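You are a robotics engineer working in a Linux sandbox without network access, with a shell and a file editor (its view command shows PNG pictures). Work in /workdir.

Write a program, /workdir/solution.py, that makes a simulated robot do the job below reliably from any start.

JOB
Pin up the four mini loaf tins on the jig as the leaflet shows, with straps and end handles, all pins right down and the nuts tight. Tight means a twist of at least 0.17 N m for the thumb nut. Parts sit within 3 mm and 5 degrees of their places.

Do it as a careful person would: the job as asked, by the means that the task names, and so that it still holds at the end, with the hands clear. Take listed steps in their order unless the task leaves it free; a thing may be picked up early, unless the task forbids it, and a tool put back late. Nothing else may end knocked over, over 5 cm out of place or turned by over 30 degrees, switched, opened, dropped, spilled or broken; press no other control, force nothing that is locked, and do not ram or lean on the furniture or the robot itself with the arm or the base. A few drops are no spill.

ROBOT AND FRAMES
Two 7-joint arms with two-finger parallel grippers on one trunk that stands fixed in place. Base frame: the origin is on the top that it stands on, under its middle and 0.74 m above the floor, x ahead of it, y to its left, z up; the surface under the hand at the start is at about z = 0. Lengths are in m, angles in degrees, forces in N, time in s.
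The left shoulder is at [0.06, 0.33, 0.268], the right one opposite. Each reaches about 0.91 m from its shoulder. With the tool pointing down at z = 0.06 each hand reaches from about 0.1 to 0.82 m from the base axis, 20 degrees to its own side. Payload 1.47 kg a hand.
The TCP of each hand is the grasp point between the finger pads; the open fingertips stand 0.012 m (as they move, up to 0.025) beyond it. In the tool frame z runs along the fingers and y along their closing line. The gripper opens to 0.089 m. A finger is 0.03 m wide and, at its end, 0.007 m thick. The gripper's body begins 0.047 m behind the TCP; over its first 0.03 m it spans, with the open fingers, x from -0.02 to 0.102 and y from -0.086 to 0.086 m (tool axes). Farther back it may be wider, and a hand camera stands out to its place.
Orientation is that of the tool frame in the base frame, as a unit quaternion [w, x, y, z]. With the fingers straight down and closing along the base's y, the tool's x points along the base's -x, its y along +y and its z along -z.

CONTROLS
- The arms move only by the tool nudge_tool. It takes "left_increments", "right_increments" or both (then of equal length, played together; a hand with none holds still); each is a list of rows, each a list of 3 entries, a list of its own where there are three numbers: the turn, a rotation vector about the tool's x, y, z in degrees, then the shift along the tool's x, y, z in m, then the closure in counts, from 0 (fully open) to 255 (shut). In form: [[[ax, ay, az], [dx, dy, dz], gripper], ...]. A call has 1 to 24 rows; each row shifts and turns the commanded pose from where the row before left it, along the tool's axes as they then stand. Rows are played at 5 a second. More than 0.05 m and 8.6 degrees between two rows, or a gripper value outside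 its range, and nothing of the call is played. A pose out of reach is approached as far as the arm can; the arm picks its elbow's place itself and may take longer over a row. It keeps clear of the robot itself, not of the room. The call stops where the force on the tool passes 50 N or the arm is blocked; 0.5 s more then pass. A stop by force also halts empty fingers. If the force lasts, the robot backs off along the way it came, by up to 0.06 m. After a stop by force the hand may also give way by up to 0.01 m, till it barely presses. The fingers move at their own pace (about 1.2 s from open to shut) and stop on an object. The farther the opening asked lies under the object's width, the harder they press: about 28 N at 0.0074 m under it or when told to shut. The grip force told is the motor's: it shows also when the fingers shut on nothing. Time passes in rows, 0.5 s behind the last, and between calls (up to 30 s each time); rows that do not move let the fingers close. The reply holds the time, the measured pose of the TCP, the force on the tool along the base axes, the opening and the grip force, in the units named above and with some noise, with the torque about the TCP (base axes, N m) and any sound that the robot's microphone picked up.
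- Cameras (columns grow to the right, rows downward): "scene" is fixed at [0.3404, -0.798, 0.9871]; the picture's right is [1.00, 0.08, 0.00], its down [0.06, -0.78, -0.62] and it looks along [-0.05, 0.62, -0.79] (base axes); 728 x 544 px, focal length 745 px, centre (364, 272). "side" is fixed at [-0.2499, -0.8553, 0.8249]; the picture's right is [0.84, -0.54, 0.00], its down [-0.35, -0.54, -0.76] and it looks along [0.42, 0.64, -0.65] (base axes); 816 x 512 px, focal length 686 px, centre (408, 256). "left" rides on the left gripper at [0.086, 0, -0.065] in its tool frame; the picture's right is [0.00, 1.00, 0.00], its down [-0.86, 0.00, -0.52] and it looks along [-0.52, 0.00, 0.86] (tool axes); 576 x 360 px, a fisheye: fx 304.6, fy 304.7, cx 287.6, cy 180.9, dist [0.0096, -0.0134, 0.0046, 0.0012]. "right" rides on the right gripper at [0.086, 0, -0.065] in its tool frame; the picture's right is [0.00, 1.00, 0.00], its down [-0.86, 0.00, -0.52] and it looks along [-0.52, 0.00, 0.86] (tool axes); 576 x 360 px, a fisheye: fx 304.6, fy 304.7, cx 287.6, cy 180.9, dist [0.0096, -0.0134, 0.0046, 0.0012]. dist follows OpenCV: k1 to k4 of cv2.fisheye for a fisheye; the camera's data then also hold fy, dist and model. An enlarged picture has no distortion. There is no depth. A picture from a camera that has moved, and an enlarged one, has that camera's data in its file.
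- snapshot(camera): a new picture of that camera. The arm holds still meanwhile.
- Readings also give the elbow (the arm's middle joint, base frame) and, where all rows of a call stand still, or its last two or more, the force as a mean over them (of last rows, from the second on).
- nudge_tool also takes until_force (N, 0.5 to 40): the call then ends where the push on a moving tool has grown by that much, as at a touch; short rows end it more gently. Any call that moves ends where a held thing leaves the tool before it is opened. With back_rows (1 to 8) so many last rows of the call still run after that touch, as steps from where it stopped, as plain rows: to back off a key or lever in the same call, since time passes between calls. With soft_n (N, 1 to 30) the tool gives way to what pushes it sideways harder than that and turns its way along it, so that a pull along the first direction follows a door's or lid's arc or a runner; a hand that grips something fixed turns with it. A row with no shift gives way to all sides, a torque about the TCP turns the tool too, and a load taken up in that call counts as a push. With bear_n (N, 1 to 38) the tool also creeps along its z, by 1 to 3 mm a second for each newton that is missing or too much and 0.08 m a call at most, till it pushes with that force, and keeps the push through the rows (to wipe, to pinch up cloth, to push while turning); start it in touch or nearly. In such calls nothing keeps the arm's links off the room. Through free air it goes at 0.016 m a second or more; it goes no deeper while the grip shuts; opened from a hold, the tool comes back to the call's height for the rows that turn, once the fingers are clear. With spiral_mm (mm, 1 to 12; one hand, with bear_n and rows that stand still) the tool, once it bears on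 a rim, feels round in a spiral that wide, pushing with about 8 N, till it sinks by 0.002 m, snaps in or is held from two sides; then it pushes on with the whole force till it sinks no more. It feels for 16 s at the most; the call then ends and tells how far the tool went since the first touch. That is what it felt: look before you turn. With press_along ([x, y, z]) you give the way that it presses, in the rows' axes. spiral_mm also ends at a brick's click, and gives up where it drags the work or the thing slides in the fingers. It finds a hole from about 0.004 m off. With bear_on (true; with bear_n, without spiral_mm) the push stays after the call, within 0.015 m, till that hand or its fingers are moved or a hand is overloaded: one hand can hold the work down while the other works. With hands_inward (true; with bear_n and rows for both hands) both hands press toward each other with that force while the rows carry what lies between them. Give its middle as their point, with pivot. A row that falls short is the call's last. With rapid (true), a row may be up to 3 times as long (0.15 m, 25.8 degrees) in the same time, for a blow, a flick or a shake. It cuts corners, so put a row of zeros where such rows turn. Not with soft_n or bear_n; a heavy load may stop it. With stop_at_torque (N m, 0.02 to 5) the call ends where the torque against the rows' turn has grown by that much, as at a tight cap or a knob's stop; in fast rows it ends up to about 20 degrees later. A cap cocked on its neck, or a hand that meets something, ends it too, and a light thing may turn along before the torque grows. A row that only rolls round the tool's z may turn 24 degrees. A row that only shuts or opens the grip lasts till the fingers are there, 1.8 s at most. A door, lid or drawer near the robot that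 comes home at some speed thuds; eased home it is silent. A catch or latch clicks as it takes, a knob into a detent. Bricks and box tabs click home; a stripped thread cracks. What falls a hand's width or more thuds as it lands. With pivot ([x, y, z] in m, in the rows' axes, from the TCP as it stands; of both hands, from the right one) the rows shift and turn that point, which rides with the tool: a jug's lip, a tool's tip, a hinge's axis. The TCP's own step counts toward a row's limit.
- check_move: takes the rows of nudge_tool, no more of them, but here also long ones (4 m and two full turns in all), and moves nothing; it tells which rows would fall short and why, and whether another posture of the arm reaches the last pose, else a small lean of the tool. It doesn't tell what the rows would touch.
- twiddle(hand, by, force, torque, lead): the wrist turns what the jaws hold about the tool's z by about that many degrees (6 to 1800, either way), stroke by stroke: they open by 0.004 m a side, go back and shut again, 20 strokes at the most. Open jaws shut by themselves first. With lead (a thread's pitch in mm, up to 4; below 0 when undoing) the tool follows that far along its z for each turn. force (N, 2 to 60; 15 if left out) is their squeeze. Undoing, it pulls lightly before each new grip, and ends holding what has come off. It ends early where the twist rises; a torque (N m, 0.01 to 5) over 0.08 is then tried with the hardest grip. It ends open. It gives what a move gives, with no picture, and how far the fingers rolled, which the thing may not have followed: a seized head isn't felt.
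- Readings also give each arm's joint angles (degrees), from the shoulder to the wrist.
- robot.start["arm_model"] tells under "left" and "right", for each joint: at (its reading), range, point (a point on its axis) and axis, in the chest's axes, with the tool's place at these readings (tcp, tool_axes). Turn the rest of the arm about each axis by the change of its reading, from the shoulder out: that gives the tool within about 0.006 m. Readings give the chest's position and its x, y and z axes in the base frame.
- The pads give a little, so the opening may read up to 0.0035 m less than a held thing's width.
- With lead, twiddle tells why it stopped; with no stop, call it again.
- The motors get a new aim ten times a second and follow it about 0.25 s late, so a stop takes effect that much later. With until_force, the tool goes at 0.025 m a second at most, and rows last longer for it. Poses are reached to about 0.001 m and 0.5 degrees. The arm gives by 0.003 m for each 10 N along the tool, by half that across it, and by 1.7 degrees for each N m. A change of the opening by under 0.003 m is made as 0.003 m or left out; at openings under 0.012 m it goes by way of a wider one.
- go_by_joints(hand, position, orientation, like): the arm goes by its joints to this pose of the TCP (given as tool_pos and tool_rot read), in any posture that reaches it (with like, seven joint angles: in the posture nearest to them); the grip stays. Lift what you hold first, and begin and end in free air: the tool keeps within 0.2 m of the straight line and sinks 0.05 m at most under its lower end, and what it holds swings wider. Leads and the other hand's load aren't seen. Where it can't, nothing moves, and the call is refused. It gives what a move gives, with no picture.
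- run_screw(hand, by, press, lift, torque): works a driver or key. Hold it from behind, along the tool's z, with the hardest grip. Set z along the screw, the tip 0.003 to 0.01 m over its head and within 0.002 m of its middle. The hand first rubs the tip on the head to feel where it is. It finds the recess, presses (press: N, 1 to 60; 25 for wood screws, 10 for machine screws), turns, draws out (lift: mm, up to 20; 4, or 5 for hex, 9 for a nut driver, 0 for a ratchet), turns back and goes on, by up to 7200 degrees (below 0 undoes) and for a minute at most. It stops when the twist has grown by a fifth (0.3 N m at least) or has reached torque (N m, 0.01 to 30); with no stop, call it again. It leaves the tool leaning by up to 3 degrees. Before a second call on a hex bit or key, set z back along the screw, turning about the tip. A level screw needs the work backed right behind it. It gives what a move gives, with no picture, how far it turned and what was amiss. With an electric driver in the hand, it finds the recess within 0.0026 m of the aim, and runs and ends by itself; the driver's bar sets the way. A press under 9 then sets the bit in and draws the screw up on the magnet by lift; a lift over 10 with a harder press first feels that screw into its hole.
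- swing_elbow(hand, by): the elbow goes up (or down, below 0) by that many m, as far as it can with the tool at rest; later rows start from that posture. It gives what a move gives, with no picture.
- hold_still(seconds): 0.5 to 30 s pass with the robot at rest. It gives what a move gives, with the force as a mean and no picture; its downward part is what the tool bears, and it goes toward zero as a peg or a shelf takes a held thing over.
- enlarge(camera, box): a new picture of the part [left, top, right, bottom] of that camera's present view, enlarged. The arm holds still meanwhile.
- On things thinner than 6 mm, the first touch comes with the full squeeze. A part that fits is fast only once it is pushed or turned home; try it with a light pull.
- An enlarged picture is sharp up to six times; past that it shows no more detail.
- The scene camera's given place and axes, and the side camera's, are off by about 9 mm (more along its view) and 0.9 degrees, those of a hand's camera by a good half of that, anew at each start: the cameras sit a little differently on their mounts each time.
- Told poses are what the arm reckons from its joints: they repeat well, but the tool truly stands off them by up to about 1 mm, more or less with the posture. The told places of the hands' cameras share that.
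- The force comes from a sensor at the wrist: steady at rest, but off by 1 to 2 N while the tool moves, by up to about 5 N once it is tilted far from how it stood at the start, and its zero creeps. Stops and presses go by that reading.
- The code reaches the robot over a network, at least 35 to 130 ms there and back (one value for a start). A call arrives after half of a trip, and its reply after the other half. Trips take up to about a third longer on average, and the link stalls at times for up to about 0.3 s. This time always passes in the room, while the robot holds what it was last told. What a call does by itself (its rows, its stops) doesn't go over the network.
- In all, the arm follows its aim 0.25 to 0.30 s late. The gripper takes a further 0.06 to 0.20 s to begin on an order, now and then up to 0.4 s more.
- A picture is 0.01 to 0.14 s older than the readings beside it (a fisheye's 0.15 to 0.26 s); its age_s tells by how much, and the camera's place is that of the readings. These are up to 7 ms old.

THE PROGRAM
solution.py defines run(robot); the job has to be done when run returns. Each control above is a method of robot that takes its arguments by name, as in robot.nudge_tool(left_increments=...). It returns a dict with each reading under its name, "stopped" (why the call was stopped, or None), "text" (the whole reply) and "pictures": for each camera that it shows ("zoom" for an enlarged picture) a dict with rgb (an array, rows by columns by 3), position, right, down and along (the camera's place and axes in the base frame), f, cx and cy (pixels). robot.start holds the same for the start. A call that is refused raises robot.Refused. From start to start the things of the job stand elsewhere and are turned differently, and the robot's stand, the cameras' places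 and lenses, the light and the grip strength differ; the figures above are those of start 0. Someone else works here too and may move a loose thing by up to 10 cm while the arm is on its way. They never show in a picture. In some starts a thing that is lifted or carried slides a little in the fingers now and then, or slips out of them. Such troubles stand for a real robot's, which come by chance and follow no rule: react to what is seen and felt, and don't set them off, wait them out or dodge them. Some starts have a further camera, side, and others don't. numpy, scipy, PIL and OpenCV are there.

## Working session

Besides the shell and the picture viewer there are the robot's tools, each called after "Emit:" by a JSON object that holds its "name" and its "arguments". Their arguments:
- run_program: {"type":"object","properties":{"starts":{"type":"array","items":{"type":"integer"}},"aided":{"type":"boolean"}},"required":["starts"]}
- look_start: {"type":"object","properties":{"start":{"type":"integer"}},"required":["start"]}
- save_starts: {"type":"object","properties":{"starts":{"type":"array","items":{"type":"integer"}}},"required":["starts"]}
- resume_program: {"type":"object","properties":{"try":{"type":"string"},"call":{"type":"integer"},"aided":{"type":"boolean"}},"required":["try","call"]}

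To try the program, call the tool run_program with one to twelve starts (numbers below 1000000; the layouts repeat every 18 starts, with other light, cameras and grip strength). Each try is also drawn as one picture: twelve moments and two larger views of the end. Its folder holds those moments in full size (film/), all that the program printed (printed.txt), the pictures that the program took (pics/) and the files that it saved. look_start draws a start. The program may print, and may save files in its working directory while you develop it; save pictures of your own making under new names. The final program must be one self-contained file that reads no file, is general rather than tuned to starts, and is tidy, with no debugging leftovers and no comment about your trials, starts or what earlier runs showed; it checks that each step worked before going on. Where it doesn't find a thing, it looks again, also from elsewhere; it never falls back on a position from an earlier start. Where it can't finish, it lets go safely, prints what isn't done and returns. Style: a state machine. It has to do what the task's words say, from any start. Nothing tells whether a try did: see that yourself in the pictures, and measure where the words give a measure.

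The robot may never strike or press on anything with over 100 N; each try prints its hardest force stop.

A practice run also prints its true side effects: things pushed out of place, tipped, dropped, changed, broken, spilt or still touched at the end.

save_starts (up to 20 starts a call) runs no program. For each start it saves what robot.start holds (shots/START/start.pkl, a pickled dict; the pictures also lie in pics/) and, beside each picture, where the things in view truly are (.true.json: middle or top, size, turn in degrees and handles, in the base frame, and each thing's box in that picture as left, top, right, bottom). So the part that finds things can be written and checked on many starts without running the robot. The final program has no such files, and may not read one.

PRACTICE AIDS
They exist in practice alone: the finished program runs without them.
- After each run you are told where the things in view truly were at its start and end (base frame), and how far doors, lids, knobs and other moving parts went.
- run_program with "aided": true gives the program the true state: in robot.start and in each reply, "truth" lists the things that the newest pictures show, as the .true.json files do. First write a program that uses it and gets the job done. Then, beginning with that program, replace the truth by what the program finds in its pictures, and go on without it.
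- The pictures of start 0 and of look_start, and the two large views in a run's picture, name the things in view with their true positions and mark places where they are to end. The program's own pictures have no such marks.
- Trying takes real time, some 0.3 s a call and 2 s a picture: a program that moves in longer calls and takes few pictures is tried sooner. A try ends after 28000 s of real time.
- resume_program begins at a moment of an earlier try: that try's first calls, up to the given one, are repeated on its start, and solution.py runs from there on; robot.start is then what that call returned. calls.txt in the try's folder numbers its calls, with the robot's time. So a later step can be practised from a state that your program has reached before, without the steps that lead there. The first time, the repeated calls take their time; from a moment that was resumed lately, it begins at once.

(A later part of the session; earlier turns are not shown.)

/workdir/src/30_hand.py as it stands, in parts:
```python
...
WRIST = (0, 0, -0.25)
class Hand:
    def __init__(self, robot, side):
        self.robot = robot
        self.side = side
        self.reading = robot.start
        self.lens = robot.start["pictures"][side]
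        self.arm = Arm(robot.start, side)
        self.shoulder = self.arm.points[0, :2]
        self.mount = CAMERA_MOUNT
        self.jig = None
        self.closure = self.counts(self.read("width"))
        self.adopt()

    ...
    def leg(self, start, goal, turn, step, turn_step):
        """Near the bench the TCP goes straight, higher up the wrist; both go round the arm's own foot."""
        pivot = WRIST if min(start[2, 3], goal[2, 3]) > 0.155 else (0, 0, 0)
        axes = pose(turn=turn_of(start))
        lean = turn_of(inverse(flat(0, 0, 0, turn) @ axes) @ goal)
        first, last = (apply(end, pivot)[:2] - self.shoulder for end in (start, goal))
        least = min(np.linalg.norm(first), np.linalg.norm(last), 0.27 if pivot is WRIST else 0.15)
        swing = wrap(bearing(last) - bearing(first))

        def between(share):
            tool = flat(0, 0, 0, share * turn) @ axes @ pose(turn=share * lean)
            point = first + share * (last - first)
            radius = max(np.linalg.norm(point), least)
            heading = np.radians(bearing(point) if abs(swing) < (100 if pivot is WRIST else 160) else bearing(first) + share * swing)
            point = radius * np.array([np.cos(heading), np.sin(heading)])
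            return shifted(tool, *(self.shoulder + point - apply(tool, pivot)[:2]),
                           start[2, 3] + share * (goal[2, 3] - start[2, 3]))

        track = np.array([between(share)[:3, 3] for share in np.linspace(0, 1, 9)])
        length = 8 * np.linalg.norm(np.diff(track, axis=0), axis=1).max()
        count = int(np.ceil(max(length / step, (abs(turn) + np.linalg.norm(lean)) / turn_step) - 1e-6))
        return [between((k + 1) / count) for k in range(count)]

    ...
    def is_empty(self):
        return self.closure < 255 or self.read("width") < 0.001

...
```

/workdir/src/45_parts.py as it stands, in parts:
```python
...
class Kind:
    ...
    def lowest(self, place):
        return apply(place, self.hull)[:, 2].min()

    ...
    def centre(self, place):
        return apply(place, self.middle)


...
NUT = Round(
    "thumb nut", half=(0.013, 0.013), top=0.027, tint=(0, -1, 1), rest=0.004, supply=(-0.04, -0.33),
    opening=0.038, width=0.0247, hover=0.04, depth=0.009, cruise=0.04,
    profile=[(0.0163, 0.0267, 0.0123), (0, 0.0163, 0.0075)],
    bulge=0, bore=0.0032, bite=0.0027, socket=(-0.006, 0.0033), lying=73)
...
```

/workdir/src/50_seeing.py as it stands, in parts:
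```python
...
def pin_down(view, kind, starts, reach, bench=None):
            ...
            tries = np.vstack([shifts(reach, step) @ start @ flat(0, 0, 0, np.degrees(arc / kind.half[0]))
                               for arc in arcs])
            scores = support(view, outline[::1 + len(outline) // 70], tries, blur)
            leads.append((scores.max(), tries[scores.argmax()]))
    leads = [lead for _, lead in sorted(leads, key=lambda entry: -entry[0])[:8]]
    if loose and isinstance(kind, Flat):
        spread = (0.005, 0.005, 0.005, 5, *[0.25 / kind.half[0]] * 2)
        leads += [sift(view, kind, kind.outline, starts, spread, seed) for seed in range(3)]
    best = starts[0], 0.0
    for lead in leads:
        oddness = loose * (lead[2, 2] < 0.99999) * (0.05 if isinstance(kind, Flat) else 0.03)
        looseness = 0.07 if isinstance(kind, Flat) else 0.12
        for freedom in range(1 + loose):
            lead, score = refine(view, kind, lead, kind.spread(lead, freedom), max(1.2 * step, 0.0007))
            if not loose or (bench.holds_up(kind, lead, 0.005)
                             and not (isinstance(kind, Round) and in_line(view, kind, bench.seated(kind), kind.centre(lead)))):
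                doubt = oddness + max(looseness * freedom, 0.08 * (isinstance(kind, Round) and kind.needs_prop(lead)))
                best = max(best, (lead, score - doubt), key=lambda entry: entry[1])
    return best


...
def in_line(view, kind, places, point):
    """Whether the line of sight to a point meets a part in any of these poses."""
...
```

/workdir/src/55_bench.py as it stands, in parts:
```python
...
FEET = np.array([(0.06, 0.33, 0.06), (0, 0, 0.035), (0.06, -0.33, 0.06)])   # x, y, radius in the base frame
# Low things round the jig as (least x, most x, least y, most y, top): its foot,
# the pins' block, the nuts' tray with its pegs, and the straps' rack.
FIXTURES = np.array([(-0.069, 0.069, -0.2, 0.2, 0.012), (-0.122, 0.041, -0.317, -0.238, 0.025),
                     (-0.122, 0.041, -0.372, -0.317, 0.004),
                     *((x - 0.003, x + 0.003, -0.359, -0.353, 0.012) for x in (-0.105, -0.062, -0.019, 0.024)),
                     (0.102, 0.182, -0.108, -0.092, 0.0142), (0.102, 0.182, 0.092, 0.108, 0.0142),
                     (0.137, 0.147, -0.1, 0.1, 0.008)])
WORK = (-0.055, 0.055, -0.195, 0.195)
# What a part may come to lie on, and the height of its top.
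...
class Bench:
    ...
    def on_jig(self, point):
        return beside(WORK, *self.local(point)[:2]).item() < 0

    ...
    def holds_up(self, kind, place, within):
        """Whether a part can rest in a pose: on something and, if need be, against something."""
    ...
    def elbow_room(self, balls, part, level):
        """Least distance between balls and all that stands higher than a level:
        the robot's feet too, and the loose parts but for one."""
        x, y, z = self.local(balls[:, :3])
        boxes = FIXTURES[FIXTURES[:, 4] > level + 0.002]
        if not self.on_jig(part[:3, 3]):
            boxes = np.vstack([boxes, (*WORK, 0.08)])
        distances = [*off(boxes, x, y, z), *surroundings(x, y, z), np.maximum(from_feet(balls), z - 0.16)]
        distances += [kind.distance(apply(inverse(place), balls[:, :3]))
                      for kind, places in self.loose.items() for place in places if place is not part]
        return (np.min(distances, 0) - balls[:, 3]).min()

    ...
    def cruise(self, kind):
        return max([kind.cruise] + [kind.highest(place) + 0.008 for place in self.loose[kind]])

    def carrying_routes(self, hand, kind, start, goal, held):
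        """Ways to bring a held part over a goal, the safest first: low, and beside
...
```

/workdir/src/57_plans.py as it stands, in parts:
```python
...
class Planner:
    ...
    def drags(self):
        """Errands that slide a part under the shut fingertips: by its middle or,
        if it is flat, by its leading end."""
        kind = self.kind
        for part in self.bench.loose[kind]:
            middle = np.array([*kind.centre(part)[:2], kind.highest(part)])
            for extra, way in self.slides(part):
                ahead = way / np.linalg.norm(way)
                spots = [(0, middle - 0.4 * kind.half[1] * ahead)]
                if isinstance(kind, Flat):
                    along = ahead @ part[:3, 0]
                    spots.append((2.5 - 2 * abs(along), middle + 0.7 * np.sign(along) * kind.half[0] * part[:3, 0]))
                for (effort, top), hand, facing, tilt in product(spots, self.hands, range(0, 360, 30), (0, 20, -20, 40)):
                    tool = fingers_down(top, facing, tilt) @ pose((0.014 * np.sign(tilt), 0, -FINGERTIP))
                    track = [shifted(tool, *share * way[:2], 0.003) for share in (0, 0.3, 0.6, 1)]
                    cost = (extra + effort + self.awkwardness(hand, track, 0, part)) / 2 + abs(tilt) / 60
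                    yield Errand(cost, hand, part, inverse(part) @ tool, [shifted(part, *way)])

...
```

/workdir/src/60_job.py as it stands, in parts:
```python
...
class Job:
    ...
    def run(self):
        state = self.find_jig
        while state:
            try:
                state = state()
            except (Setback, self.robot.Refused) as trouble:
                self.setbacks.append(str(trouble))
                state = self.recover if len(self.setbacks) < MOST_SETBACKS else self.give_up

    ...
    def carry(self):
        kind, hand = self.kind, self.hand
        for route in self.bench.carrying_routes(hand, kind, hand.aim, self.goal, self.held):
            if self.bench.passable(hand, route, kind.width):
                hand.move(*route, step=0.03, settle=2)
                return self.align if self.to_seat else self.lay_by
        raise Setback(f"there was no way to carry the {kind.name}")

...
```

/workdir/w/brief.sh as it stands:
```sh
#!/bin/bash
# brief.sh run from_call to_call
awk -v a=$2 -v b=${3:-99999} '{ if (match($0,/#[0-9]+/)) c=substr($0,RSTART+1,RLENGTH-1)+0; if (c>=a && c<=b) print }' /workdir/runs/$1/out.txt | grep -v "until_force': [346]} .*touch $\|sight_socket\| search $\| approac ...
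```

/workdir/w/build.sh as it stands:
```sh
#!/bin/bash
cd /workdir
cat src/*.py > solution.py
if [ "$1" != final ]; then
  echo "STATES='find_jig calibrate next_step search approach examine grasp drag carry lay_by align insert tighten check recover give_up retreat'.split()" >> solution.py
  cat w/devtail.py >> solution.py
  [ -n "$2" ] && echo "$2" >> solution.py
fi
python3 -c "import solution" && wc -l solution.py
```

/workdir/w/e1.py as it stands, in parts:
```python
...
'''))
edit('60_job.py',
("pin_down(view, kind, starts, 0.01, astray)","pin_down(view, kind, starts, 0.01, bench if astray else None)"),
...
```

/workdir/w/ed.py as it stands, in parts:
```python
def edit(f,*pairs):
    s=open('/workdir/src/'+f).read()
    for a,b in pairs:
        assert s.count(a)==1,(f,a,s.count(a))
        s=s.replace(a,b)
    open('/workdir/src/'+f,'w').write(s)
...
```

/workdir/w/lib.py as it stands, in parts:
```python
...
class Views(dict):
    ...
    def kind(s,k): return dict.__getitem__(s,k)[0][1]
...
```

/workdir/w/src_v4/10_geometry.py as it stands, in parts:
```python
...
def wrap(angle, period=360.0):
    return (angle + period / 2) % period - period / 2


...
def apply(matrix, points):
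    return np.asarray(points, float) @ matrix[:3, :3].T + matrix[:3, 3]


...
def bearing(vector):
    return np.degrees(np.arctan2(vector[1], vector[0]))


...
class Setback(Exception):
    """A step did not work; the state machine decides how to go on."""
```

```bash
cd /workdir; ls runs/022_start25/pics | sed -n 100,150p | tr '\n' ' '; cat w/lib.py | head -60
```

```text
189_zoom.png 193_left.json 193_left.png 198_zoom.json 198_zoom.png 205_zoom.json 205_zoom.png 221_zoom.json 221_zoom.png 238_left.json 238_left.png 239_zoom.json 239_zoom.png 240_zoom.json 240_zoom.png 241_zoom.json 241_zoom.png 242_zoom.json 242_zoom.png 243_zoom.json 243_zoom.png 244_zoom.json 244_zoom.png 245_zoom.json 245_zoom.png 246_zoom.json 246_zoom.png 247_zoom.json 247_zoom.png 248_zoom.json 248_zoom.png 253_zoom.json 253_zoom.png 260_zoom.json 260_zoom.png 275_zoom.json 275_zoom.png 282_zoom.json 282_zoom.png 297_zoom.json 297_zoom.png 305_zoom.json 305_zoom.png 319_zoom.json 319_zoom.png 327_zoom.json 327_zoom.png 342_zoom.json 342_zoom.png 360_left.json 360_left.png import glob,pickle,sys
for f in sorted(glob.glob('/workdir/src/*.py')): exec(compile(open(f).read(),f,'exec'),globals())
sys.path.insert(0,'/workdir/w')
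from rd import load,save
np.set_printoptions(precision=4,suppress=True,linewidth=200)
def toolview(pic,reading,side,mount):
    axes=np.eye(4); axes[:3,:3]=np.stack([pic['right'],pic['down'],pic['along']],-1)
    return View(pic,pose(reading[side+'_tool_pos'],turn_of(axes@inverse(CAMERA_MOUNT))),mount,reading[side+"_width"])
def frames(log):
    reading=log[0][2]
    for i,(n,k,d,_) in enumerate(log):
        if 'left_tool_pos' in d: reading=d
        if n in('snapshot','enlarge') and k['camera'] in('left','right'):
            yield i,n,k['camera'],list(d['pictures'].values())[0],reading,d.get('truth')
def draw(view,items,scale=1):
    im=cv2.resize(view.lens['rgb'],None,fx=scale,fy=scale,interpolation=cv2.INTER_CUBIC)
    for outline,place,text,col in items:
        px=(view.pixels(apply(place,outline[:,:3]))+0.5)*scale-0.5
        for p in px:
            if np.all(np.abs(p)<5000): cv2.circle(im,tuple(int(round(v*16)) for v in p),14,col,-1,cv2.LINE_AA,4)
        c=px.mean(0)
        if text and np.all(np.abs(c)<5000): cv2.putText(im,text,tuple(int(v) for v in c),0,0.45,col,1,cv2.LINE_AA)
    return im
def sheet(name,ims,cols):
    h=max(i.shape[0] for i in ims); w=max(i.shape[1] for i in ims)
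    W=np.zeros((h*(-(-len(ims)//cols)),w*cols,3),np.uint8)
    for k,i in enumerate(ims): W[k//cols*h:k//cols*h+i.shape[0],k%cols*w:k%cols*w+i.shape[1]]=i
    save(name,W)
def rawlog(r): return pickle.load(open('/workdir/runs/%s/log.pkl'%r,'rb'))
class Views(dict):
    def __getitem__(s,k):
        f,cal=dict.__getitem__(s,k); pic=dict(f[3]); pic['rgb']=cv2.imdecode(pic['rgb'],1)
        return (toolview(pic,f[4],f[2],cal[f[2]][0]),cal[f[2]][1],f[5],f[4][f[2]+'_width'],f[1])
    def kind(s,k): return dict.__getitem__(s,k)[0][1]
def run_views(r):
    L=rawlog(r)
    try: cal=pickle.load(open('/workdir/runs/%s/cal.pkl'%r,'rb'))
    except Exception: cal={s:(CAMERA_MOUNT,None) for s in('left','right')}
    V=Views({f[0]:(f,cal) for f in frames(L)}); V.log=L
    return V
def ortho(view,jig,x0,x1,y0,y1,z,res=0.0005):
    y,x=np.meshgrid(np.arange(y1,y0,-res),np.arange(x1,x0,-res))
    px=view.pixels(apply(jig,np.stack([x,y,0*x+z],-1))).astype(np.float32)
    im=cv2.remap(view.lens['rgb'],px,None,cv2.INTER_CUBIC); im=np.clip(255*(im/255.)**0.7,0,255).astype(np.uint8)
    for g in np.arange(np.ceil(x0/.02)*.02,x1,.02):
        r=int(round((x1-g)/res)); im[r:r+1,::4]=(0,255,255); cv2.putText(im,'%d'%round(g*1000),(0,r),0,.35,(255,255,0))
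    for g in np.arange(np.ceil(y0/.02)*.02,y1,.02):
        c=int(round((y1-g)/res)); im[::4,c:c+1]=(0,255,255); cv2.putText(im,'%d'%round(g*1000),(c,10),0,.35,(255,255,0))
    cv2.putText(im,'z=%g eye %s'%(z,np.round(apply(inverse(jig),view.eye),2)),(30,im.shape[0]-5),0,.45,(255,255,255))
    return im
def desc(bench,kind,p): return '(%.3f %.3f z%.0f l%.0f y%.0f)'%(*apply(inverse(bench.jig),kind.centre(p))[:2],1000*kind.footing(p),np.degrees(np.arccos(np.clip(p[2,2],-1,1))),yaw_of(p) if abs(p[2,2])>.8 else bearing(-p[:3,2]))
def replay_closer(V,k):
    ks=[]; j=k+1
    while j in V and V.kind(j)=='enlarge': ks.append(j); j+=1
    views=[V[j][0] for j in ks]; wide=V[k][0]
    def closer(place,reach):
        def offc(v): 
            h,w=v.channels.shape[:2]; return np.abs((v.pixels(place[:3,3])-(w/2,h/2))/(w,h)).max()
        best=min(views,key=offc,default=None)
        return best if best is not None and offc(best)<0.3 else wide
```

```bash
cd /workdir; cp -r src w/src_v5; cat w/ed.py; awk 'length>112 {print FILENAME":"FNR": "length}' src/*.py | wc -l; awk 'length>119 {print FILENAME":"FNR": "$0}' src/*.py; python3 -m pyflakes --version; python3 -m pycodestyle --version; python3 -m flake8 --version
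```

```text
def edit(f,*pairs):
    s=open('/workdir/src/'+f).read()
    for a,b in pairs:
        assert s.count(a)==1,(f,a,s.count(a))
        s=s.replace(a,b)
    open('/workdir/src/'+f,'w').write(s)
def between(f,a,b,new):
    s=open('/workdir/src/'+f).read(); i=s.index(a); j=s.index(b,i) if b else len(s)
    open('/workdir/src/'+f,'w').write(s[:i]+new+s[j:])
19
src/30_hand.py:76:             heading = np.radians(bearing(point) if abs(swing) < (100 if pivot is WRIST else 160) else bearing(first) + share * swing)
src/50_seeing.py:153:                              and not (isinstance(kind, Round) and in_line(view, kind, bench.seated(kind), kind.centre(lead)))):
src/55_bench.py:154:         last = kind.lowest(goal) + kind.depth + 0.008 if self.on_jig(apply(self.jig, goal[:3, 3])) else self.cruise(kind)
src/55_bench.py:158:         down = [(x, entry + 0.06 * np.sign(goal_y - entry), skim), (x, goal_y, skim)] * bool(abs(goal_y - entry) > 0.08)
src/57_plans.py:140:                 for (effort, top), hand, facing, tilt in product(spots, self.hands, range(0, 360, 30), (0, 20, -20, 40)):
python3.13: No module named pyflakes
python3.13: No module named pycodestyle
python3.13: No module named flake8
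```

```bash
cd /workdir/w; cat > e2.py <<'EOF'
from ed import *
edit('30_hand.py',
('''        pivot = WRIST if min(start[2, 3], goal[2, 3]) > 0.155 else (0, 0, 0)
''','''        high = min(start[2, 3], goal[2, 3]) > 0.155
        pivot = WRIST if high else (0, 0, 0)
'''),
('''0.27 if pivot is WRIST else 0.15)
        swing = wrap(bearing(last) - bearing(first))
''','''0.27 if high else 0.15)
        swing = wrap(bearing(last) - bearing(first))
        straight = abs(swing) < (100 if high else 160)
'''),
('''bearing(point) if abs(swing) < (100 if pivot is WRIST else 160) else bearing(first) + share * swing)''',
 '''bearing(point) if straight else bearing(first) + share * swing)'''))
edit('50_seeing.py',
('''    best = starts[0], 0.0
    for lead in leads:
''','''
    def possible(place):
        seated = isinstance(kind, Round) and in_line(view, kind, bench.seated(kind), kind.centre(place))
        return bench.holds_up(kind, place, 0.005) and not seated

    best = starts[0], 0.0
    for lead in leads:
'''),
('''            if not loose or (bench.holds_up(kind, lead, 0.005)
                             and not (isinstance(kind, Round) and in_line(view, kind, bench.seated(kind), kind.centre(lead)))):
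''','''            if not loose or possible(lead):
'''))
edit('55_bench.py',
('''        last = kind.lowest(goal) + kind.depth + 0.008 if self.on_jig(apply(self.jig, goal[:3, 3])) else self.cruise(kind)
''','''        cruise = self.cruise(kind)
        last = kind.lowest(goal) + kind.depth + 0.008 if self.on_jig(apply(self.jig, goal[:3, 3])) else cruise
'''),
('''        down = [(x, entry + 0.06 * np.sign(goal_y - entry), skim), (x, goal_y, skim)] * bool(abs(goal_y - entry) > 0.08)
        return [(x, entry, self.cruise(kind)), *(down or [(x, goal_y, self.cruise(kind))]),
                (x, goal_y, last), (goal_x, goal_y, last)]
''','''        along = [(x, goal_y, cruise)]
        if abs(goal_y - entry) > 0.08:
            along = [(x, entry + 0.06 * np.sign(goal_y - entry), skim), (x, goal_y, skim)]
        return [(x, entry, cruise), *along, (x, goal_y, last), (goal_x, goal_y, last)]
'''),
('''# Low things round''','''PEGS = (-0.105, -0.062, -0.019, 0.024)
# Low things round'''),
('''for x in (-0.105, -0.062, -0.019, 0.024)),''','''for x in PEGS),'''),
('''WORK = (''','''# The room that is left for the nuts on their pegs as long as they have not been looked at.
NUT_ROOM = np.array([(x - 0.012, x + 0.012, -0.368, -0.344, 0.031) for x in PEGS])
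WORK = ('''),
('''        boxes = FIXTURES[FIXTURES[:, 4] > level + 0.002]
        if not self.on_jig''','''        boxes = FIXTURES if self.loose[NUT] else np.vstack([FIXTURES, NUT_ROOM])
        boxes = boxes[boxes[:, 4] > level + 0.002]
        if not self.on_jig'''))
edit('57_plans.py',
('''                for (effort, top), hand, facing, tilt in product(spots, self.hands, range(0, 360, 30), (0, 20, -20, 40)):
''','''                attitudes = product(range(0, 360, 30), (0, 20, -20, 40))
                for (effort, top), hand, (facing, tilt) in product(spots, self.hands, attitudes):
'''))
edit('60_job.py',
('''        kind, hand = self.kind, self.hand
        for route in self.bench.carrying_routes(''','''        kind, hand = self.kind, self.hand
        if hand.is_empty():
            raise Setback(f"the {kind.name} slipped")
        for route in self.bench.carrying_routes('''),
('''            except (Setback, self.robot.Refused) as trouble:
                self.setbacks.append''','''            except self.troubles as trouble:
                self.setbacks.append'''),
('''            except (Setback, self.robot.Refused) as trouble:
                print(''','''            except self.troubles as trouble:
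                print('''),
('''        self.robot = robot
        self.hands =''','''        self.robot = robot
        # A step may fail, be refused, or meet a picture that cannot be worked out.
        self.troubles = (Setback, robot.Refused, ArithmeticError, LookupError, ValueError, cv2.error)
        self.hands ='''))
EOF
python3 e2.py; cd ..; awk 'length>115 {print FILENAME":"FNR": "$0}' src/*.py; w/build.sh dev
```

```text
src/50_seeing.py:110:         scores = sum(support(view, group[::1 + len(group) // 36], tries @ inverse(middle), blur) for group in groups)
src/50_seeing.py:158:                 doubt = oddness + max(looseness * freedom, 0.08 * (isinstance(kind, Round) and kind.needs_prop(lead)))
src/50_seeing.py:203:             elif looks_like_metal(view, kind, place) if isinstance(kind, Flat) else colouring(view, kind, place) > 0.3:
src/55_bench.py:161:             if isinstance(other, Round) and abs(seat[1, 3] - goal_y) < 0.01 and (seat[0, 3] - goal_x) * side > 0.01:
src/57_plans.py:139:                     spots.append((2.5 - 2 * abs(along), middle + 0.7 * np.sign(along) * kind.half[0] * part[:3, 0]))
2094 solution.py
```

```bash
cd /workdir; w/build.sh dev "BUDGET=5000; CALLS=2500; STEP_CALLS=600"
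```

```text
2095 solution.py
```

Emit:
{"name": "run_program", "arguments": {"starts": [108,111,125,113]}}

```text
start 108: the program ran to its end; ended at 1003 s after 766 calls; force stops 0; side effects: none; picture: runs/023_start108/film.png
truly, at the start (base frame, m): mini loaf tin middle [0.055, 0.139, 0.021], turned -73.0 degrees; mini loaf tin middle [0.237, 0.362, 0.021], turned 168.0 degrees; mini loaf tin middle [0.317, 0.203, 0.021], turned -100.0 degrees; mini loaf tin middle [0.407, 0.342, 0.021], turned 24.0 degrees; flat strap middle [0.418, -0.05, 0.015], turned -90.0 degrees; flat strap middle [0.466, -0.05, 0.015], turned -90.0 degrees; tack pin middle [0.195, -0.305, 0.025], turned -90.0 degrees; tack pin middle [0.195, -0.35, 0.025], turned -90.0 degrees; tack pin middle [0.238, -0.305, 0.025], turned -90.0 degrees; tack pin middle [0.238, -0.35, 0.025], turned -90.0 degrees; tack pin middle [0.281, -0.305, 0.025], turned -90.0 degrees; tack pin middle [0.281, -0.35, 0.025], turned -90.0 degrees; tack pin middle [0.324, -0.305, 0.025], turned -90.0 degrees; tack pin middle [0.324, -0.35, 0.025], turned -90.0 degrees; end handle middle [0.418, -0.294, 0.009], turned -114.0 degrees; end handle middle [0.493, -0.36, 0.009], turned -90.0 degrees
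truly, at the end (base frame, m): mini loaf tin middle [0.299, 0.067, 0.039], turned -90.0 degrees; mini loaf tin middle [0.3, -0.089, 0.039], turned 90.0 degrees; mini loaf tin middle [0.3, -0.167, 0.039], turned -90.0 degrees; mini loaf tin middle [0.3, -0.011, 0.039], turned -90.0 degrees; flat strap middle [0.267, -0.05, 0.061], turned -90.0 degrees; flat strap middle [0.332, -0.05, 0.061], turned -90.0 degrees; tack pin middle [0.195, -0.305, 0.025], turned -90.0 degrees; tack pin middle [0.195, -0.35, 0.025], turned -90.0 degrees; tack pin middle [0.268, -0.167, 0.063], turned -91.0 degrees; tack pin middle [0.238, -0.35, 0.025], turned -90.0 degrees; tack pin middle [0.332, -0.167, 0.063], turned -90.0 degrees; tack pin middle [0.28, -0.351, 0.025], turned -101.0 degrees; tack pin middle [0.268, -0.089, 0.063], turned -76.0 degrees; tack pin middle [0.324, -0.35, 0.025], turned -90.0 degrees; end handle middle [0.418, -0.294, 0.009], turned -114.0 degrees; end handle middle [0.493, -0.36, 0.009], turned -90.0 degrees
 935.0 #716 recover !!!!!!!! the pin was not made out between the fingers
 945.7 #722 recover !!!!!!!! the pin had to be gripped afresh
 972.9 #745 recover !!!!!!!! the pin was not made out between the fingers
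 977.4 #750 recover !!!!!!!! the pin was not made out between the fingers
 982.1 #755 recover !!!!!!!! the pin was not made out between the fingers
 992.8 #761 give_up !!!!!!!! the pin had to be gripped afresh
Stopped because the pin had to be gripped afresh. Not done: 5 x pin, 2 x end handle, 4 x thumb nut
END t 1002.5

start 111: the program ran to its end; ended at 1423 s after 532 calls; force stops 0; side effects: none; picture: runs/023_start111/film.png
truly, at the start (base frame, m): mini loaf tin middle [0.087, 0.578, 0.021], turned -55.0 degrees; mini loaf tin middle [0.073, 0.749, 0.021], turned -122.0 degrees; mini loaf tin middle [0.375, 0.727, 0.021], turned -86.0 degrees; mini loaf tin middle [0.345, 0.815, 0.021], turned -82.0 degrees; flat strap middle [0.418, 0.45, 0.015], turned -91.0 degrees; flat strap middle [0.466, 0.45, 0.015], turned -90.0 degrees; tack pin middle [0.195, 0.195, 0.025], turned -90.0 degrees; tack pin middle [0.195, 0.15, 0.025], turned -90.0 degrees; tack pin middle [0.238, 0.195, 0.025], turned -90.0 degrees; tack pin middle [0.238, 0.15, 0.025], turned -90.0 degrees; tack pin middle [0.281, 0.195, 0.025], turned -90.0 degrees; tack pin middle [0.281, 0.15, 0.025], turned -90.0 degrees; tack pin middle [0.324, 0.195, 0.025], turned -90.0 degrees; tack pin middle [0.324, 0.15, 0.025], turned -90.0 degrees; end handle middle [0.456, 0.199, 0.009], turned 57.0 degrees; end handle middle [0.472, 0.075, 0.009], turned -88.0 degrees
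truly, at the end (base frame, m): mini loaf tin middle [0.301, 0.489, 0.039], turned -90.0 degrees; mini loaf tin middle [0.3, 0.568, 0.039], turned 90.0 degrees; mini loaf tin middle [0.3, 0.333, 0.039], turned -90.0 degrees; mini loaf tin middle [0.301, 0.411, 0.039], turned -90.0 degrees; flat strap middle [0.269, 0.451, 0.061], turned -90.0 degrees; flat strap middle [0.332, 0.45, 0.061], turned -90.0 degrees; tack pin middle [0.332, 0.489, 0.062], turned 0.0 degrees; tack pin middle [0.268, 0.567, 0.062], turned 4.0 degrees; tack pin middle [0.268, 0.333, 0.062], turned -45.0 degrees; tack pin middle [0.268, 0.489, 0.062], turned 0.0 degrees; tack pin middle [0.269, 0.411, 0.062], turned -45.0 degrees; tack pin middle [0.332, 0.411, 0.062], turned -45.0 degrees; tack pin middle [0.332, 0.333, 0.062], turned -58.0 degrees; tack pin middle [0.332, 0.567, 0.062], turned 57.0 degrees; end handle middle [0.3, 0.629, 0.071], turned 89.0 degrees; end handle middle [0.3, 0.271, 0.071], turned -90.0 degrees
 349.1 #230 recover !!!!!!!! the left arm did not get there (stopped in row 16 (left hand): the held thing left the tool; the commanded pose is now the measured one)
 803.5 #429 recover !!!!!!!! the left arm did not get there (stopped in row 8 (left hand): the held thing left the tool; the commanded pose is now the measured one)
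END t 1422.9

start 125: the program ran to its end; ended at 1332 s after 495 calls; force stops 0; side effects: none; picture: runs/023_start125/film.png
truly, at the start (base frame, m): mini loaf tin middle [0.079, 0.566, 0.021], turned -122.0 degrees; mini loaf tin middle [0.21, 0.748, 0.021], turned 145.0 degrees; mini loaf tin middle [0.36, 0.627, 0.021], turned -78.0 degrees; mini loaf tin middle [0.341, 0.75, 0.021], turned 47.0 degrees; flat strap middle [0.418, 0.35, 0.015], turned -90.0 degrees; flat strap middle [0.466, 0.35, 0.015], turned -90.0 degrees; tack pin middle [0.195, 0.095, 0.025], turned -90.0 degrees; tack pin middle [0.195, 0.05, 0.025], turned -90.0 degrees; tack pin middle [0.238, 0.095, 0.025], turned -90.0 degrees; tack pin middle [0.238, 0.05, 0.025], turned -90.0 degrees; tack pin middle [0.281, 0.095, 0.025], turned -90.0 degrees; tack pin middle [0.281, 0.05, 0.025], turned -90.0 degrees; tack pin middle [0.324, 0.095, 0.025], turned -90.0 degrees; tack pin middle [0.324, 0.05, 0.025], turned -90.0 degrees; end handle middle [0.475, 0.105, 0.009], turned -97.0 degrees; end handle middle [0.309, -0.063, 0.009], turned -74.0 degrees
truly, at the end (base frame, m): mini loaf tin middle [0.301, 0.467, 0.039], turned 90.0 degrees; mini loaf tin middle [0.301, 0.311, 0.039], turned 90.0 degrees; mini loaf tin middle [0.3, 0.232, 0.039], turned -90.0 degrees; mini loaf tin middle [0.301, 0.388, 0.039], turned -90.0 degrees; flat strap middle [0.269, 0.35, 0.061], turned -90.0 degrees; flat strap middle [0.332, 0.349, 0.061], turned -90.0 degrees; tack pin middle [0.332, 0.311, 0.062], turned -45.0 degrees; tack pin middle [0.332, 0.467, 0.062], turned 0.0 degrees; tack pin middle [0.268, 0.233, 0.062], turned -46.0 degrees; tack pin middle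 [0.268, 0.389, 0.062], turned -4.0 degrees; tack pin middle [0.268, 0.311, 0.062], turned -46.0 degrees; tack pin middle [0.268, 0.467, 0.062], turned 0.0 degrees; tack pin middle [0.332, 0.233, 0.062], turned -90.0 degrees; tack pin middle [0.333, 0.389, 0.062], turned -46.0 degrees; end handle middle [0.299, 0.171, 0.071], turned -89.0 degrees; end handle middle [0.3, 0.529, 0.071], turned 90.0 degrees
END t 1332.2

start 113: the program ran to its end; ended at 1400 s after 650 calls; force stops 0; side effects: pressed on wallx- with the arm or base; picture: runs/023_start113/film.png
truly, at the start (base frame, m): mini loaf tin middle [0.185, 0.274, 0.021], turned 122.0 degrees; mini loaf tin middle [0.248, 0.408, 0.021], turned -111.0 degrees; mini loaf tin middle [0.337, 0.303, 0.021], turned -86.0 degrees; mini loaf tin middle [0.458, 0.476, 0.021], turned 62.0 degrees; flat strap middle [0.418, 0.05, 0.015], turned -90.0 degrees; flat strap middle [0.466, 0.05, 0.015], turned -90.0 degrees; tack pin middle [0.195, -0.205, 0.025], turned -90.0 degrees; tack pin middle [0.195, -0.25, 0.025], turned -90.0 degrees; tack pin middle [0.238, -0.205, 0.025], turned -90.0 degrees; tack pin middle [0.238, -0.25, 0.025], turned -90.0 degrees; tack pin middle [0.281, -0.205, 0.025], turned -90.0 degrees; tack pin middle [0.281, -0.25, 0.025], turned -90.0 degrees; tack pin middle [0.324, -0.205, 0.025], turned -90.0 degrees; tack pin middle [0.324, -0.25, 0.025], turned -90.0 degrees; end handle middle [0.478, -0.179, 0.009], turned -82.0 degrees; end handle middle [0.454, -0.315, 0.009], turned -106.0 degrees
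truly, at the end (base frame, m): mini loaf tin middle [0.3, 0.011, 0.039], turned 90.0 degrees; mini loaf tin middle [0.3, 0.166, 0.039], turned -90.0 degrees; mini loaf tin middle [0.3, -0.067, 0.039], turned -90.0 degrees; mini loaf tin middle [0.3, 0.088, 0.039], turned 90.0 degrees; flat strap middle [0.268, 0.049, 0.061], turned -90.0 degrees; flat strap middle [0.332, 0.049, 0.061], turned -90.0 degrees; tack pin middle [0.332, 0.01, 0.062], turned -45.0 degrees; tack pin middle [0.332, 0.167, 0.063], turned -45.0 degrees; tack pin middle [0.268, 0.011, 0.062], turned -90.0 degrees; tack pin middle [0.268, 0.167, 0.062], turned -45.0 degrees; tack pin middle [0.268, -0.067, 0.062], turned -90.0 degrees; tack pin middle [0.268, 0.089, 0.062], turned -90.0 degrees; tack pin middle [0.332, -0.067, 0.062], turned -91.0 degrees; tack pin middle [0.332, 0.088, 0.063], turned -45.0 degrees; end handle middle [0.3, -0.13, 0.071], turned -90.0 degrees; end handle middle [0.3, 0.229, 0.071], turned 90.0 degrees
1216.8 #502 recover !!!!!!!! the left arm did not get there (stopped in row 2 (left hand): the arm was blocked (forearm on something outside); the commanded pose is now the measured one)
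1219.3 #504 recover !!!!!!!! the left arm did not get there (stopped in row 3 (left hand): the arm was blocked (forearm on something outside); the commanded pose is now the measured one)
1221.3 #506 recover !!!!!!!! the left arm did not get there (stopped in row 3 (left hand): the arm was blocked (forearm on something outside); the commanded pose is now the measured one)
1224.1 #508 recover !!!!!!!! the left arm did not get there (stopped in row 3 (left hand): the arm was blocked (forearm on something outside); the commanded pose is now the measured one)
1226.1 #510 recover !!!!!!!! the left arm did not get there (stopped in row 3 (left hand): the arm was blocked (forearm on something outside); the commanded pose is now the measured one)
1395.8 #648 give_up !!!!!!!! no thumb nut was found that can be taken
Stopped because no thumb nut was found that can be taken. Not done: 1 x thumb nut
END t 1399.7
```

```bash
cd /workdir; W=200 w/brief.sh 023_start108 200 420
```

```text
 277.6 #202 carry w 0.0504 f 23.8
      route [(0.146, 0.3, 0.05), (0.146, 0.24, 0.025), (0.146, 0.039, 0.025), (0.146, 0.039, 0.066), (0.0, 0.039, 0.066), (0.0, 0.039, 0.066)]
      #204 nudge_tool {} [0.3678, 0.3496, 0.0973] F [-0.4, -0.1, -0.4] w 0.0029 row 5 (right): the held thing left the tool 
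 279.7 #204 recover !!!!!!!!  row 5 (right hand): the held thing left the tool
      #218 spot (0.047 0.432 z-0 l0 y-254)
      #218 to_seat 34 errands [('l', 2.0), ('l', 2.3), ('l', 2.4)]
      (13 no way)
      #227 look 0.96 d [-0.3  0.3 -0. ] (0.046 0.433 z-0 l0 y-254) 
 318.4 #228 grasp right part (0.046 0.433 z-0 l0 y-254) facing 106 lean 30 cost 3.32 -> seat 0 30 
 325.4 #231 carry w 0.0508 f 23.4
      route [(0.146, 0.3, 0.05), (0.146, 0.24, 0.025), (0.146, 0.039, 0.025), (0.146, 0.039, 0.066), (0.0, 0.039, 0.066), (0.0, 0.039, 0.066)]
      #233 nudge_tool {} [0.4226, 0.2755, 0.0975] F [-0.2, 0.0, 0.0] w 0.0032 row 12 (right): the held thing left the tool 
 328.6 #233 recover !!!!!!!!  row 12 (right hand): the held thing left the tool
      #253 spot (0.087 0.321 z-0 l0 y28) (0.081 0.121 z6 l73 y-0)
      #253 to_seat 60 errands [('l', 1.2), ('r', 1.8), ('l', 1.8)]
      #257 look 0.97 d [ 0.2  0.3 -0. ] (0.087 0.321 z-0 l0 y28) 
 358.1 #258 grasp right part (0.087 0.321 z-0 l0 y28) facing 28 lean 0 cost 1.84 -> seat 0 0 
 366.4 #261 carry w 0.0500 f 23.4
      route [(0.146, 0.3, 0.077), (0.146, 0.24, 0.077), (0.146, 0.039, 0.077), (0.146, 0.039, 0.066), (0.0, 0.039, 0.066), (0.0, 0.039, 0.066)]
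      #264 in_grip 0.92 d [ 0.9 -0.1  0.2] [ 0.  -0.7 -0.1] 
 379.4 #268 check [0.2995, -0.0105, 0.0638]
      #270 look 0.96 d [-0.6 -0.4 -0. ]  
 381.2 #270 next_step ======== 3 tin [0.    0.117]
      #270 to_seat 0 errands []
      (26 no way)
      #274 to_lay_by 0 errands []
 381.2 #274 drag 
      #274 drags 0 errands []
      #290 spot (0.079 0.114 z0 l73 y0)
      #290 to_seat 0 errands []
      (28 no way)
      #292 to_lay_by 0 errands []
 391.5 #292 drag 
      #292 drags 0 errands []
      #301 spot 
      (21 no way)
      #334 spot 
      (1 no way)
      #340 spot (-0.244 0.189 z-0 l0 y17)
      #340 to_seat 60 errands [('r', 1.1), ('r', 1.4), ('r', 1.7)]
      (66 no way)
      #370 to_lay_by 60 errands [('r', 2.7), ('r', 2.7), ('r', 2.8)]
      (2 no way)
      #378 look 0.94 d [-1.1 -0.3 -0. ] (-0.245 0.189 z-0 l0 y17) 
 497.8 #379 grasp right part (-0.245 0.189 z-0 l0 y17) facing 197 lean 30 cost 2.75 -> LAYBY [0.   0.29 0.  ] 180 30 
 504.8 #382 carry w 0.0508 f 24.1
      route [(0.001, 0.29, 0.05), (0.001, 0.29, 0.048)]
 508.0 #384 lay_by 
 514.2 #386 recover !!!!!!!! the tin had to be gripped afresh
      #393 spot (0.000 0.290 z-0 l0 y-0)
      #393 to_seat 54 errands [('r', 0.7), ('l', 0.8), ('r', 1.1)]
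      #397 look 0.96 d [-0.3 -0.2  0. ] (0.000 0.290 z-0 l0 y-0) 
 530.0 #398 grasp right part (0.000 0.290 z-0 l0 y-0) facing -0 lean -0 cost 0.74 -> seat 0 0 
 537.2 #401 carry w 0.0500 f 23.3
      route [(0.146, 0.29, 0.05), (0.146, 0.23, 0.025), (0.146, 0.117, 0.025), (0.146, 0.117, 0.066), (0.0, 0.117, 0.066), (0.0, 0.117, 0.066)]
      #404 in_grip 0.94 d [ 0.9 -0.1 -0. ] [ 0.1 -0.5  0.1] 
 550.3 #408 check [0.2999, 0.0669, 0.0644]
      #410 look 0.97 d [-0.2 -0.6 -0. ]  
 552.1 #410 next_step ======== 4 strap [-0.032  0.   ]
      #414 spot (0.167 0.000 z14 l0 y-270) (0.118 0.000 z14 l0 y-270)
      #414 to_seat 72 errands [('l', 0.6), ('r', 0.6), ('l', 1.1)]
      #419 look 0.95 d [-0.1 -0.2 -0. ]  
 565.1 #420 grasp right part (0.118 0.000 z14 l0 y90) facing 90 lean 0 cost 0.65 -> seat 90 0 
```

```bash
cd /workdir; W=220 w/brief.sh 023_start113 455 650; grep '!!!!' runs/023_start113/out.txt | cut -c1-200
```

```text
 971.4 #455 carry w 0.0248 f 28.1
      (1 no way)
      route [(0.117, -0.3, 0.04), (0.117, -0.24, 0.025), (0.117, 0.176, 0.025), (0.117, 0.176, 0.088), (-0.032, 0.176, 0.088), (-0.032, 0.176, 0.088)]
      #460 in_grip 0.90 d [ 0.7 -0.1 -1. ] [-0.7 -0.   0. ] 
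 987.6 #465 tighten 
      #468 twiddle {'hand': 'right', 'by': 1800, 'lead': 1.0, 'torque': 0.25, 'force': 15} [0.2685, 0.2256, 0.1082] F [-1.2, -0.7, -0.1] w 0.0381 None ['fingers rolled:1030.0', 'strokes:7']
      #470 twiddle {'hand': 'right', 'by': 1800, 'lead': 1.0, 'torque': 0.25, 'force': 15} [0.2681, 0.2258, 0.1077] F [-1.3, -0.6, -0.1] w 0.0381 None ['fingers rolled:930.0', 'strokes:6']
      #472 twiddle {'hand': 'right', 'by': 1800, 'lead': 1.0, 'torque': 0.25, 'force': 15} [0.2678, 0.2252, 0.1088] F [-1.1, -0.8, -0.2] w 0.0384 the twist at the wrist rose to the torque asked for ['fingers rolled:235.0
1159.9 #472 check [0.2678, 0.2252, 0.1088]
      #477 touch_top -0.0
1167.6 #477 next_step ======== 19 thumb nut [0.032 0.176]
      #477 to_seat 22 errands [('l', 3.5), ('l', 3.5), ('l', 3.7)]
      #483 look 0.93 d [ 0.7 -0.3 -0. ]  
1182.8 #484 grasp left part (-0.104 -0.355 z4 l0 y-180) facing 0 lean -15 cost 3.47 -> seat 45 -15 
1187.0 #487 carry w 0.0248 f 27.5
      route [(0.117, -0.3, 0.04), (0.117, -0.24, 0.025), (0.117, 0.176, 0.025), (0.117, 0.176, 0.088), (0.032, 0.176, 0.088), (0.032, 0.176, 0.088)]
      #491 in_grip 0.88 d [ 0.1  0.1 -0.5] [ 0.1 -0.3  0. ] 
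1200.8 #495 tighten 
      #498 twiddle {'hand': 'left', 'by': 1800, 'lead': 1.0, 'torque': 0.25, 'force': 15} [0.3315, 0.2263, 0.1146] F [-1.1, -3.0, 0.7] w 0.0248 the arm was blocked (forearm on something outside) ['the left forearm leant 
      #499 nudge_tool {} [0.3304, 0.2294, 0.1129] F [-5.9, -8.2, 2.3] w 0.0272 row 1 (left): the arm was blocked (forearm on something outside) ['the left forearm leant on something, up to 51 N:']
1212.8 #499 recover !!!!!!!!  row 1 (left hand): the arm was blocked (forearm on something outside)
      #500 nudge_tool {} [0.33, 0.2293, 0.1122] F [0.3, 0.5, -0.2] w 0.0381 None ['the left forearm leant on something, up to 46 N:']
      #502 nudge_tool {} [0.3299, 0.218, 0.1189] F [0.5, 0.5, -0.2] w 0.0381 row 2 (left): the arm was blocked (forearm on something outside) ['the left forearm leant on something, up to 77 N:']
1216.8 #502 recover !!!!!!!!  row 2 (left hand): the arm was blocked (forearm on something outside)
      #504 nudge_tool {} [0.3325, 0.2073, 0.1274] F [0.3, 0.7, 0.0] w 0.0381 row 3 (left): the arm was blocked (forearm on something outside) ['the left forearm leant on something, up to 95 N:']
1219.3 #504 recover !!!!!!!!  row 3 (left hand): the arm was blocked (forearm on something outside)
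      #506 nudge_tool {} [0.3336, 0.2085, 0.1355] F [0.3, 0.6, -0.4] w 0.0381 row 3 (left): the arm was blocked (forearm on something outside) ['the left forearm leant on something, up to 50 N:']
1221.3 #506 recover !!!!!!!!  row 3 (left hand): the arm was blocked (forearm on something outside)
      #508 nudge_tool {} [0.3355, 0.2094, 0.1463] F [0.4, 0.6, -0.1] w 0.0381 row 3 (left): the arm was blocked (forearm on something outside) ['the left forearm leant on something, up to 72 N:']
1224.1 #508 recover !!!!!!!!  row 3 (left hand): the arm was blocked (forearm on something outside)
      #510 nudge_tool {} [0.3367, 0.2106, 0.1554] F [0.4, 0.9, -0.1] w 0.0381 row 3 (left): the arm was blocked (forearm on something outside) ['the left forearm leant on something, up to 47 N:']
1226.1 #510 recover !!!!!!!!  row 3 (left hand): the arm was blocked (forearm on something outside)
      #517 spot 
      #524 spot 
      (16 no way)
      #538 spot 
      #541 spot 
      #544 spot 
      #548 spot 
      (8 no way)
      #562 spot 
      #568 spot 
      #571 spot 
      #574 spot 
      #578 spot 
      (8 no way)
      #591 spot 
      (16 no way)
      #604 spot 
      #607 spot 
      #610 spot 
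      (19 no way)
      #630 spot 
      #635 spot 
      #638 spot 
      (8 no way)
      #648 spot 
1395.8 #648 give_up !!!!!!!! no thumb nut was found that can be taken
Stopped because no thumb nut was found that can be taken. Not done: 1 x thumb nut
1395.8 #648 retreat 
END t 1399.7
1212.8 #499 recover !!!!!!!! the left arm did not get there (stopped in row 1 (left hand): the arm was blocked (forearm on something outside); the commanded pose is now the measured one)
1216.8 #502 recover !!!!!!!! the left arm did not get there (stopped in row 2 (left hand): the arm was blocked (forearm on something outside); the commanded pose is now the measured one)
1219.3 #504 recover !!!!!!!! the left arm did not get there (stopped in row 3 (left hand): the arm was blocked (forearm on something outside); the commanded pose is now the measured one)
1221.3 #506 recover !!!!!!!! the left arm did not get there (stopped in row 3 (left hand): the arm was blocked (forearm on something outside); the commanded pose is now the measured one)
1224.1 #508 recover !!!!!!!! the left arm did not get there (stopped in row 3 (left hand): the arm was blocked (forearm on something outside); the commanded pose is now the measured one)
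1226.1 #510 recover !!!!!!!! the left arm did not get there (stopped in row 3 (left hand): the arm was blocked (forearm on something outside); the commanded pose is now the measured one)
1395.8 #648 give_up !!!!!!!! no thumb nut was found that can be taken
```

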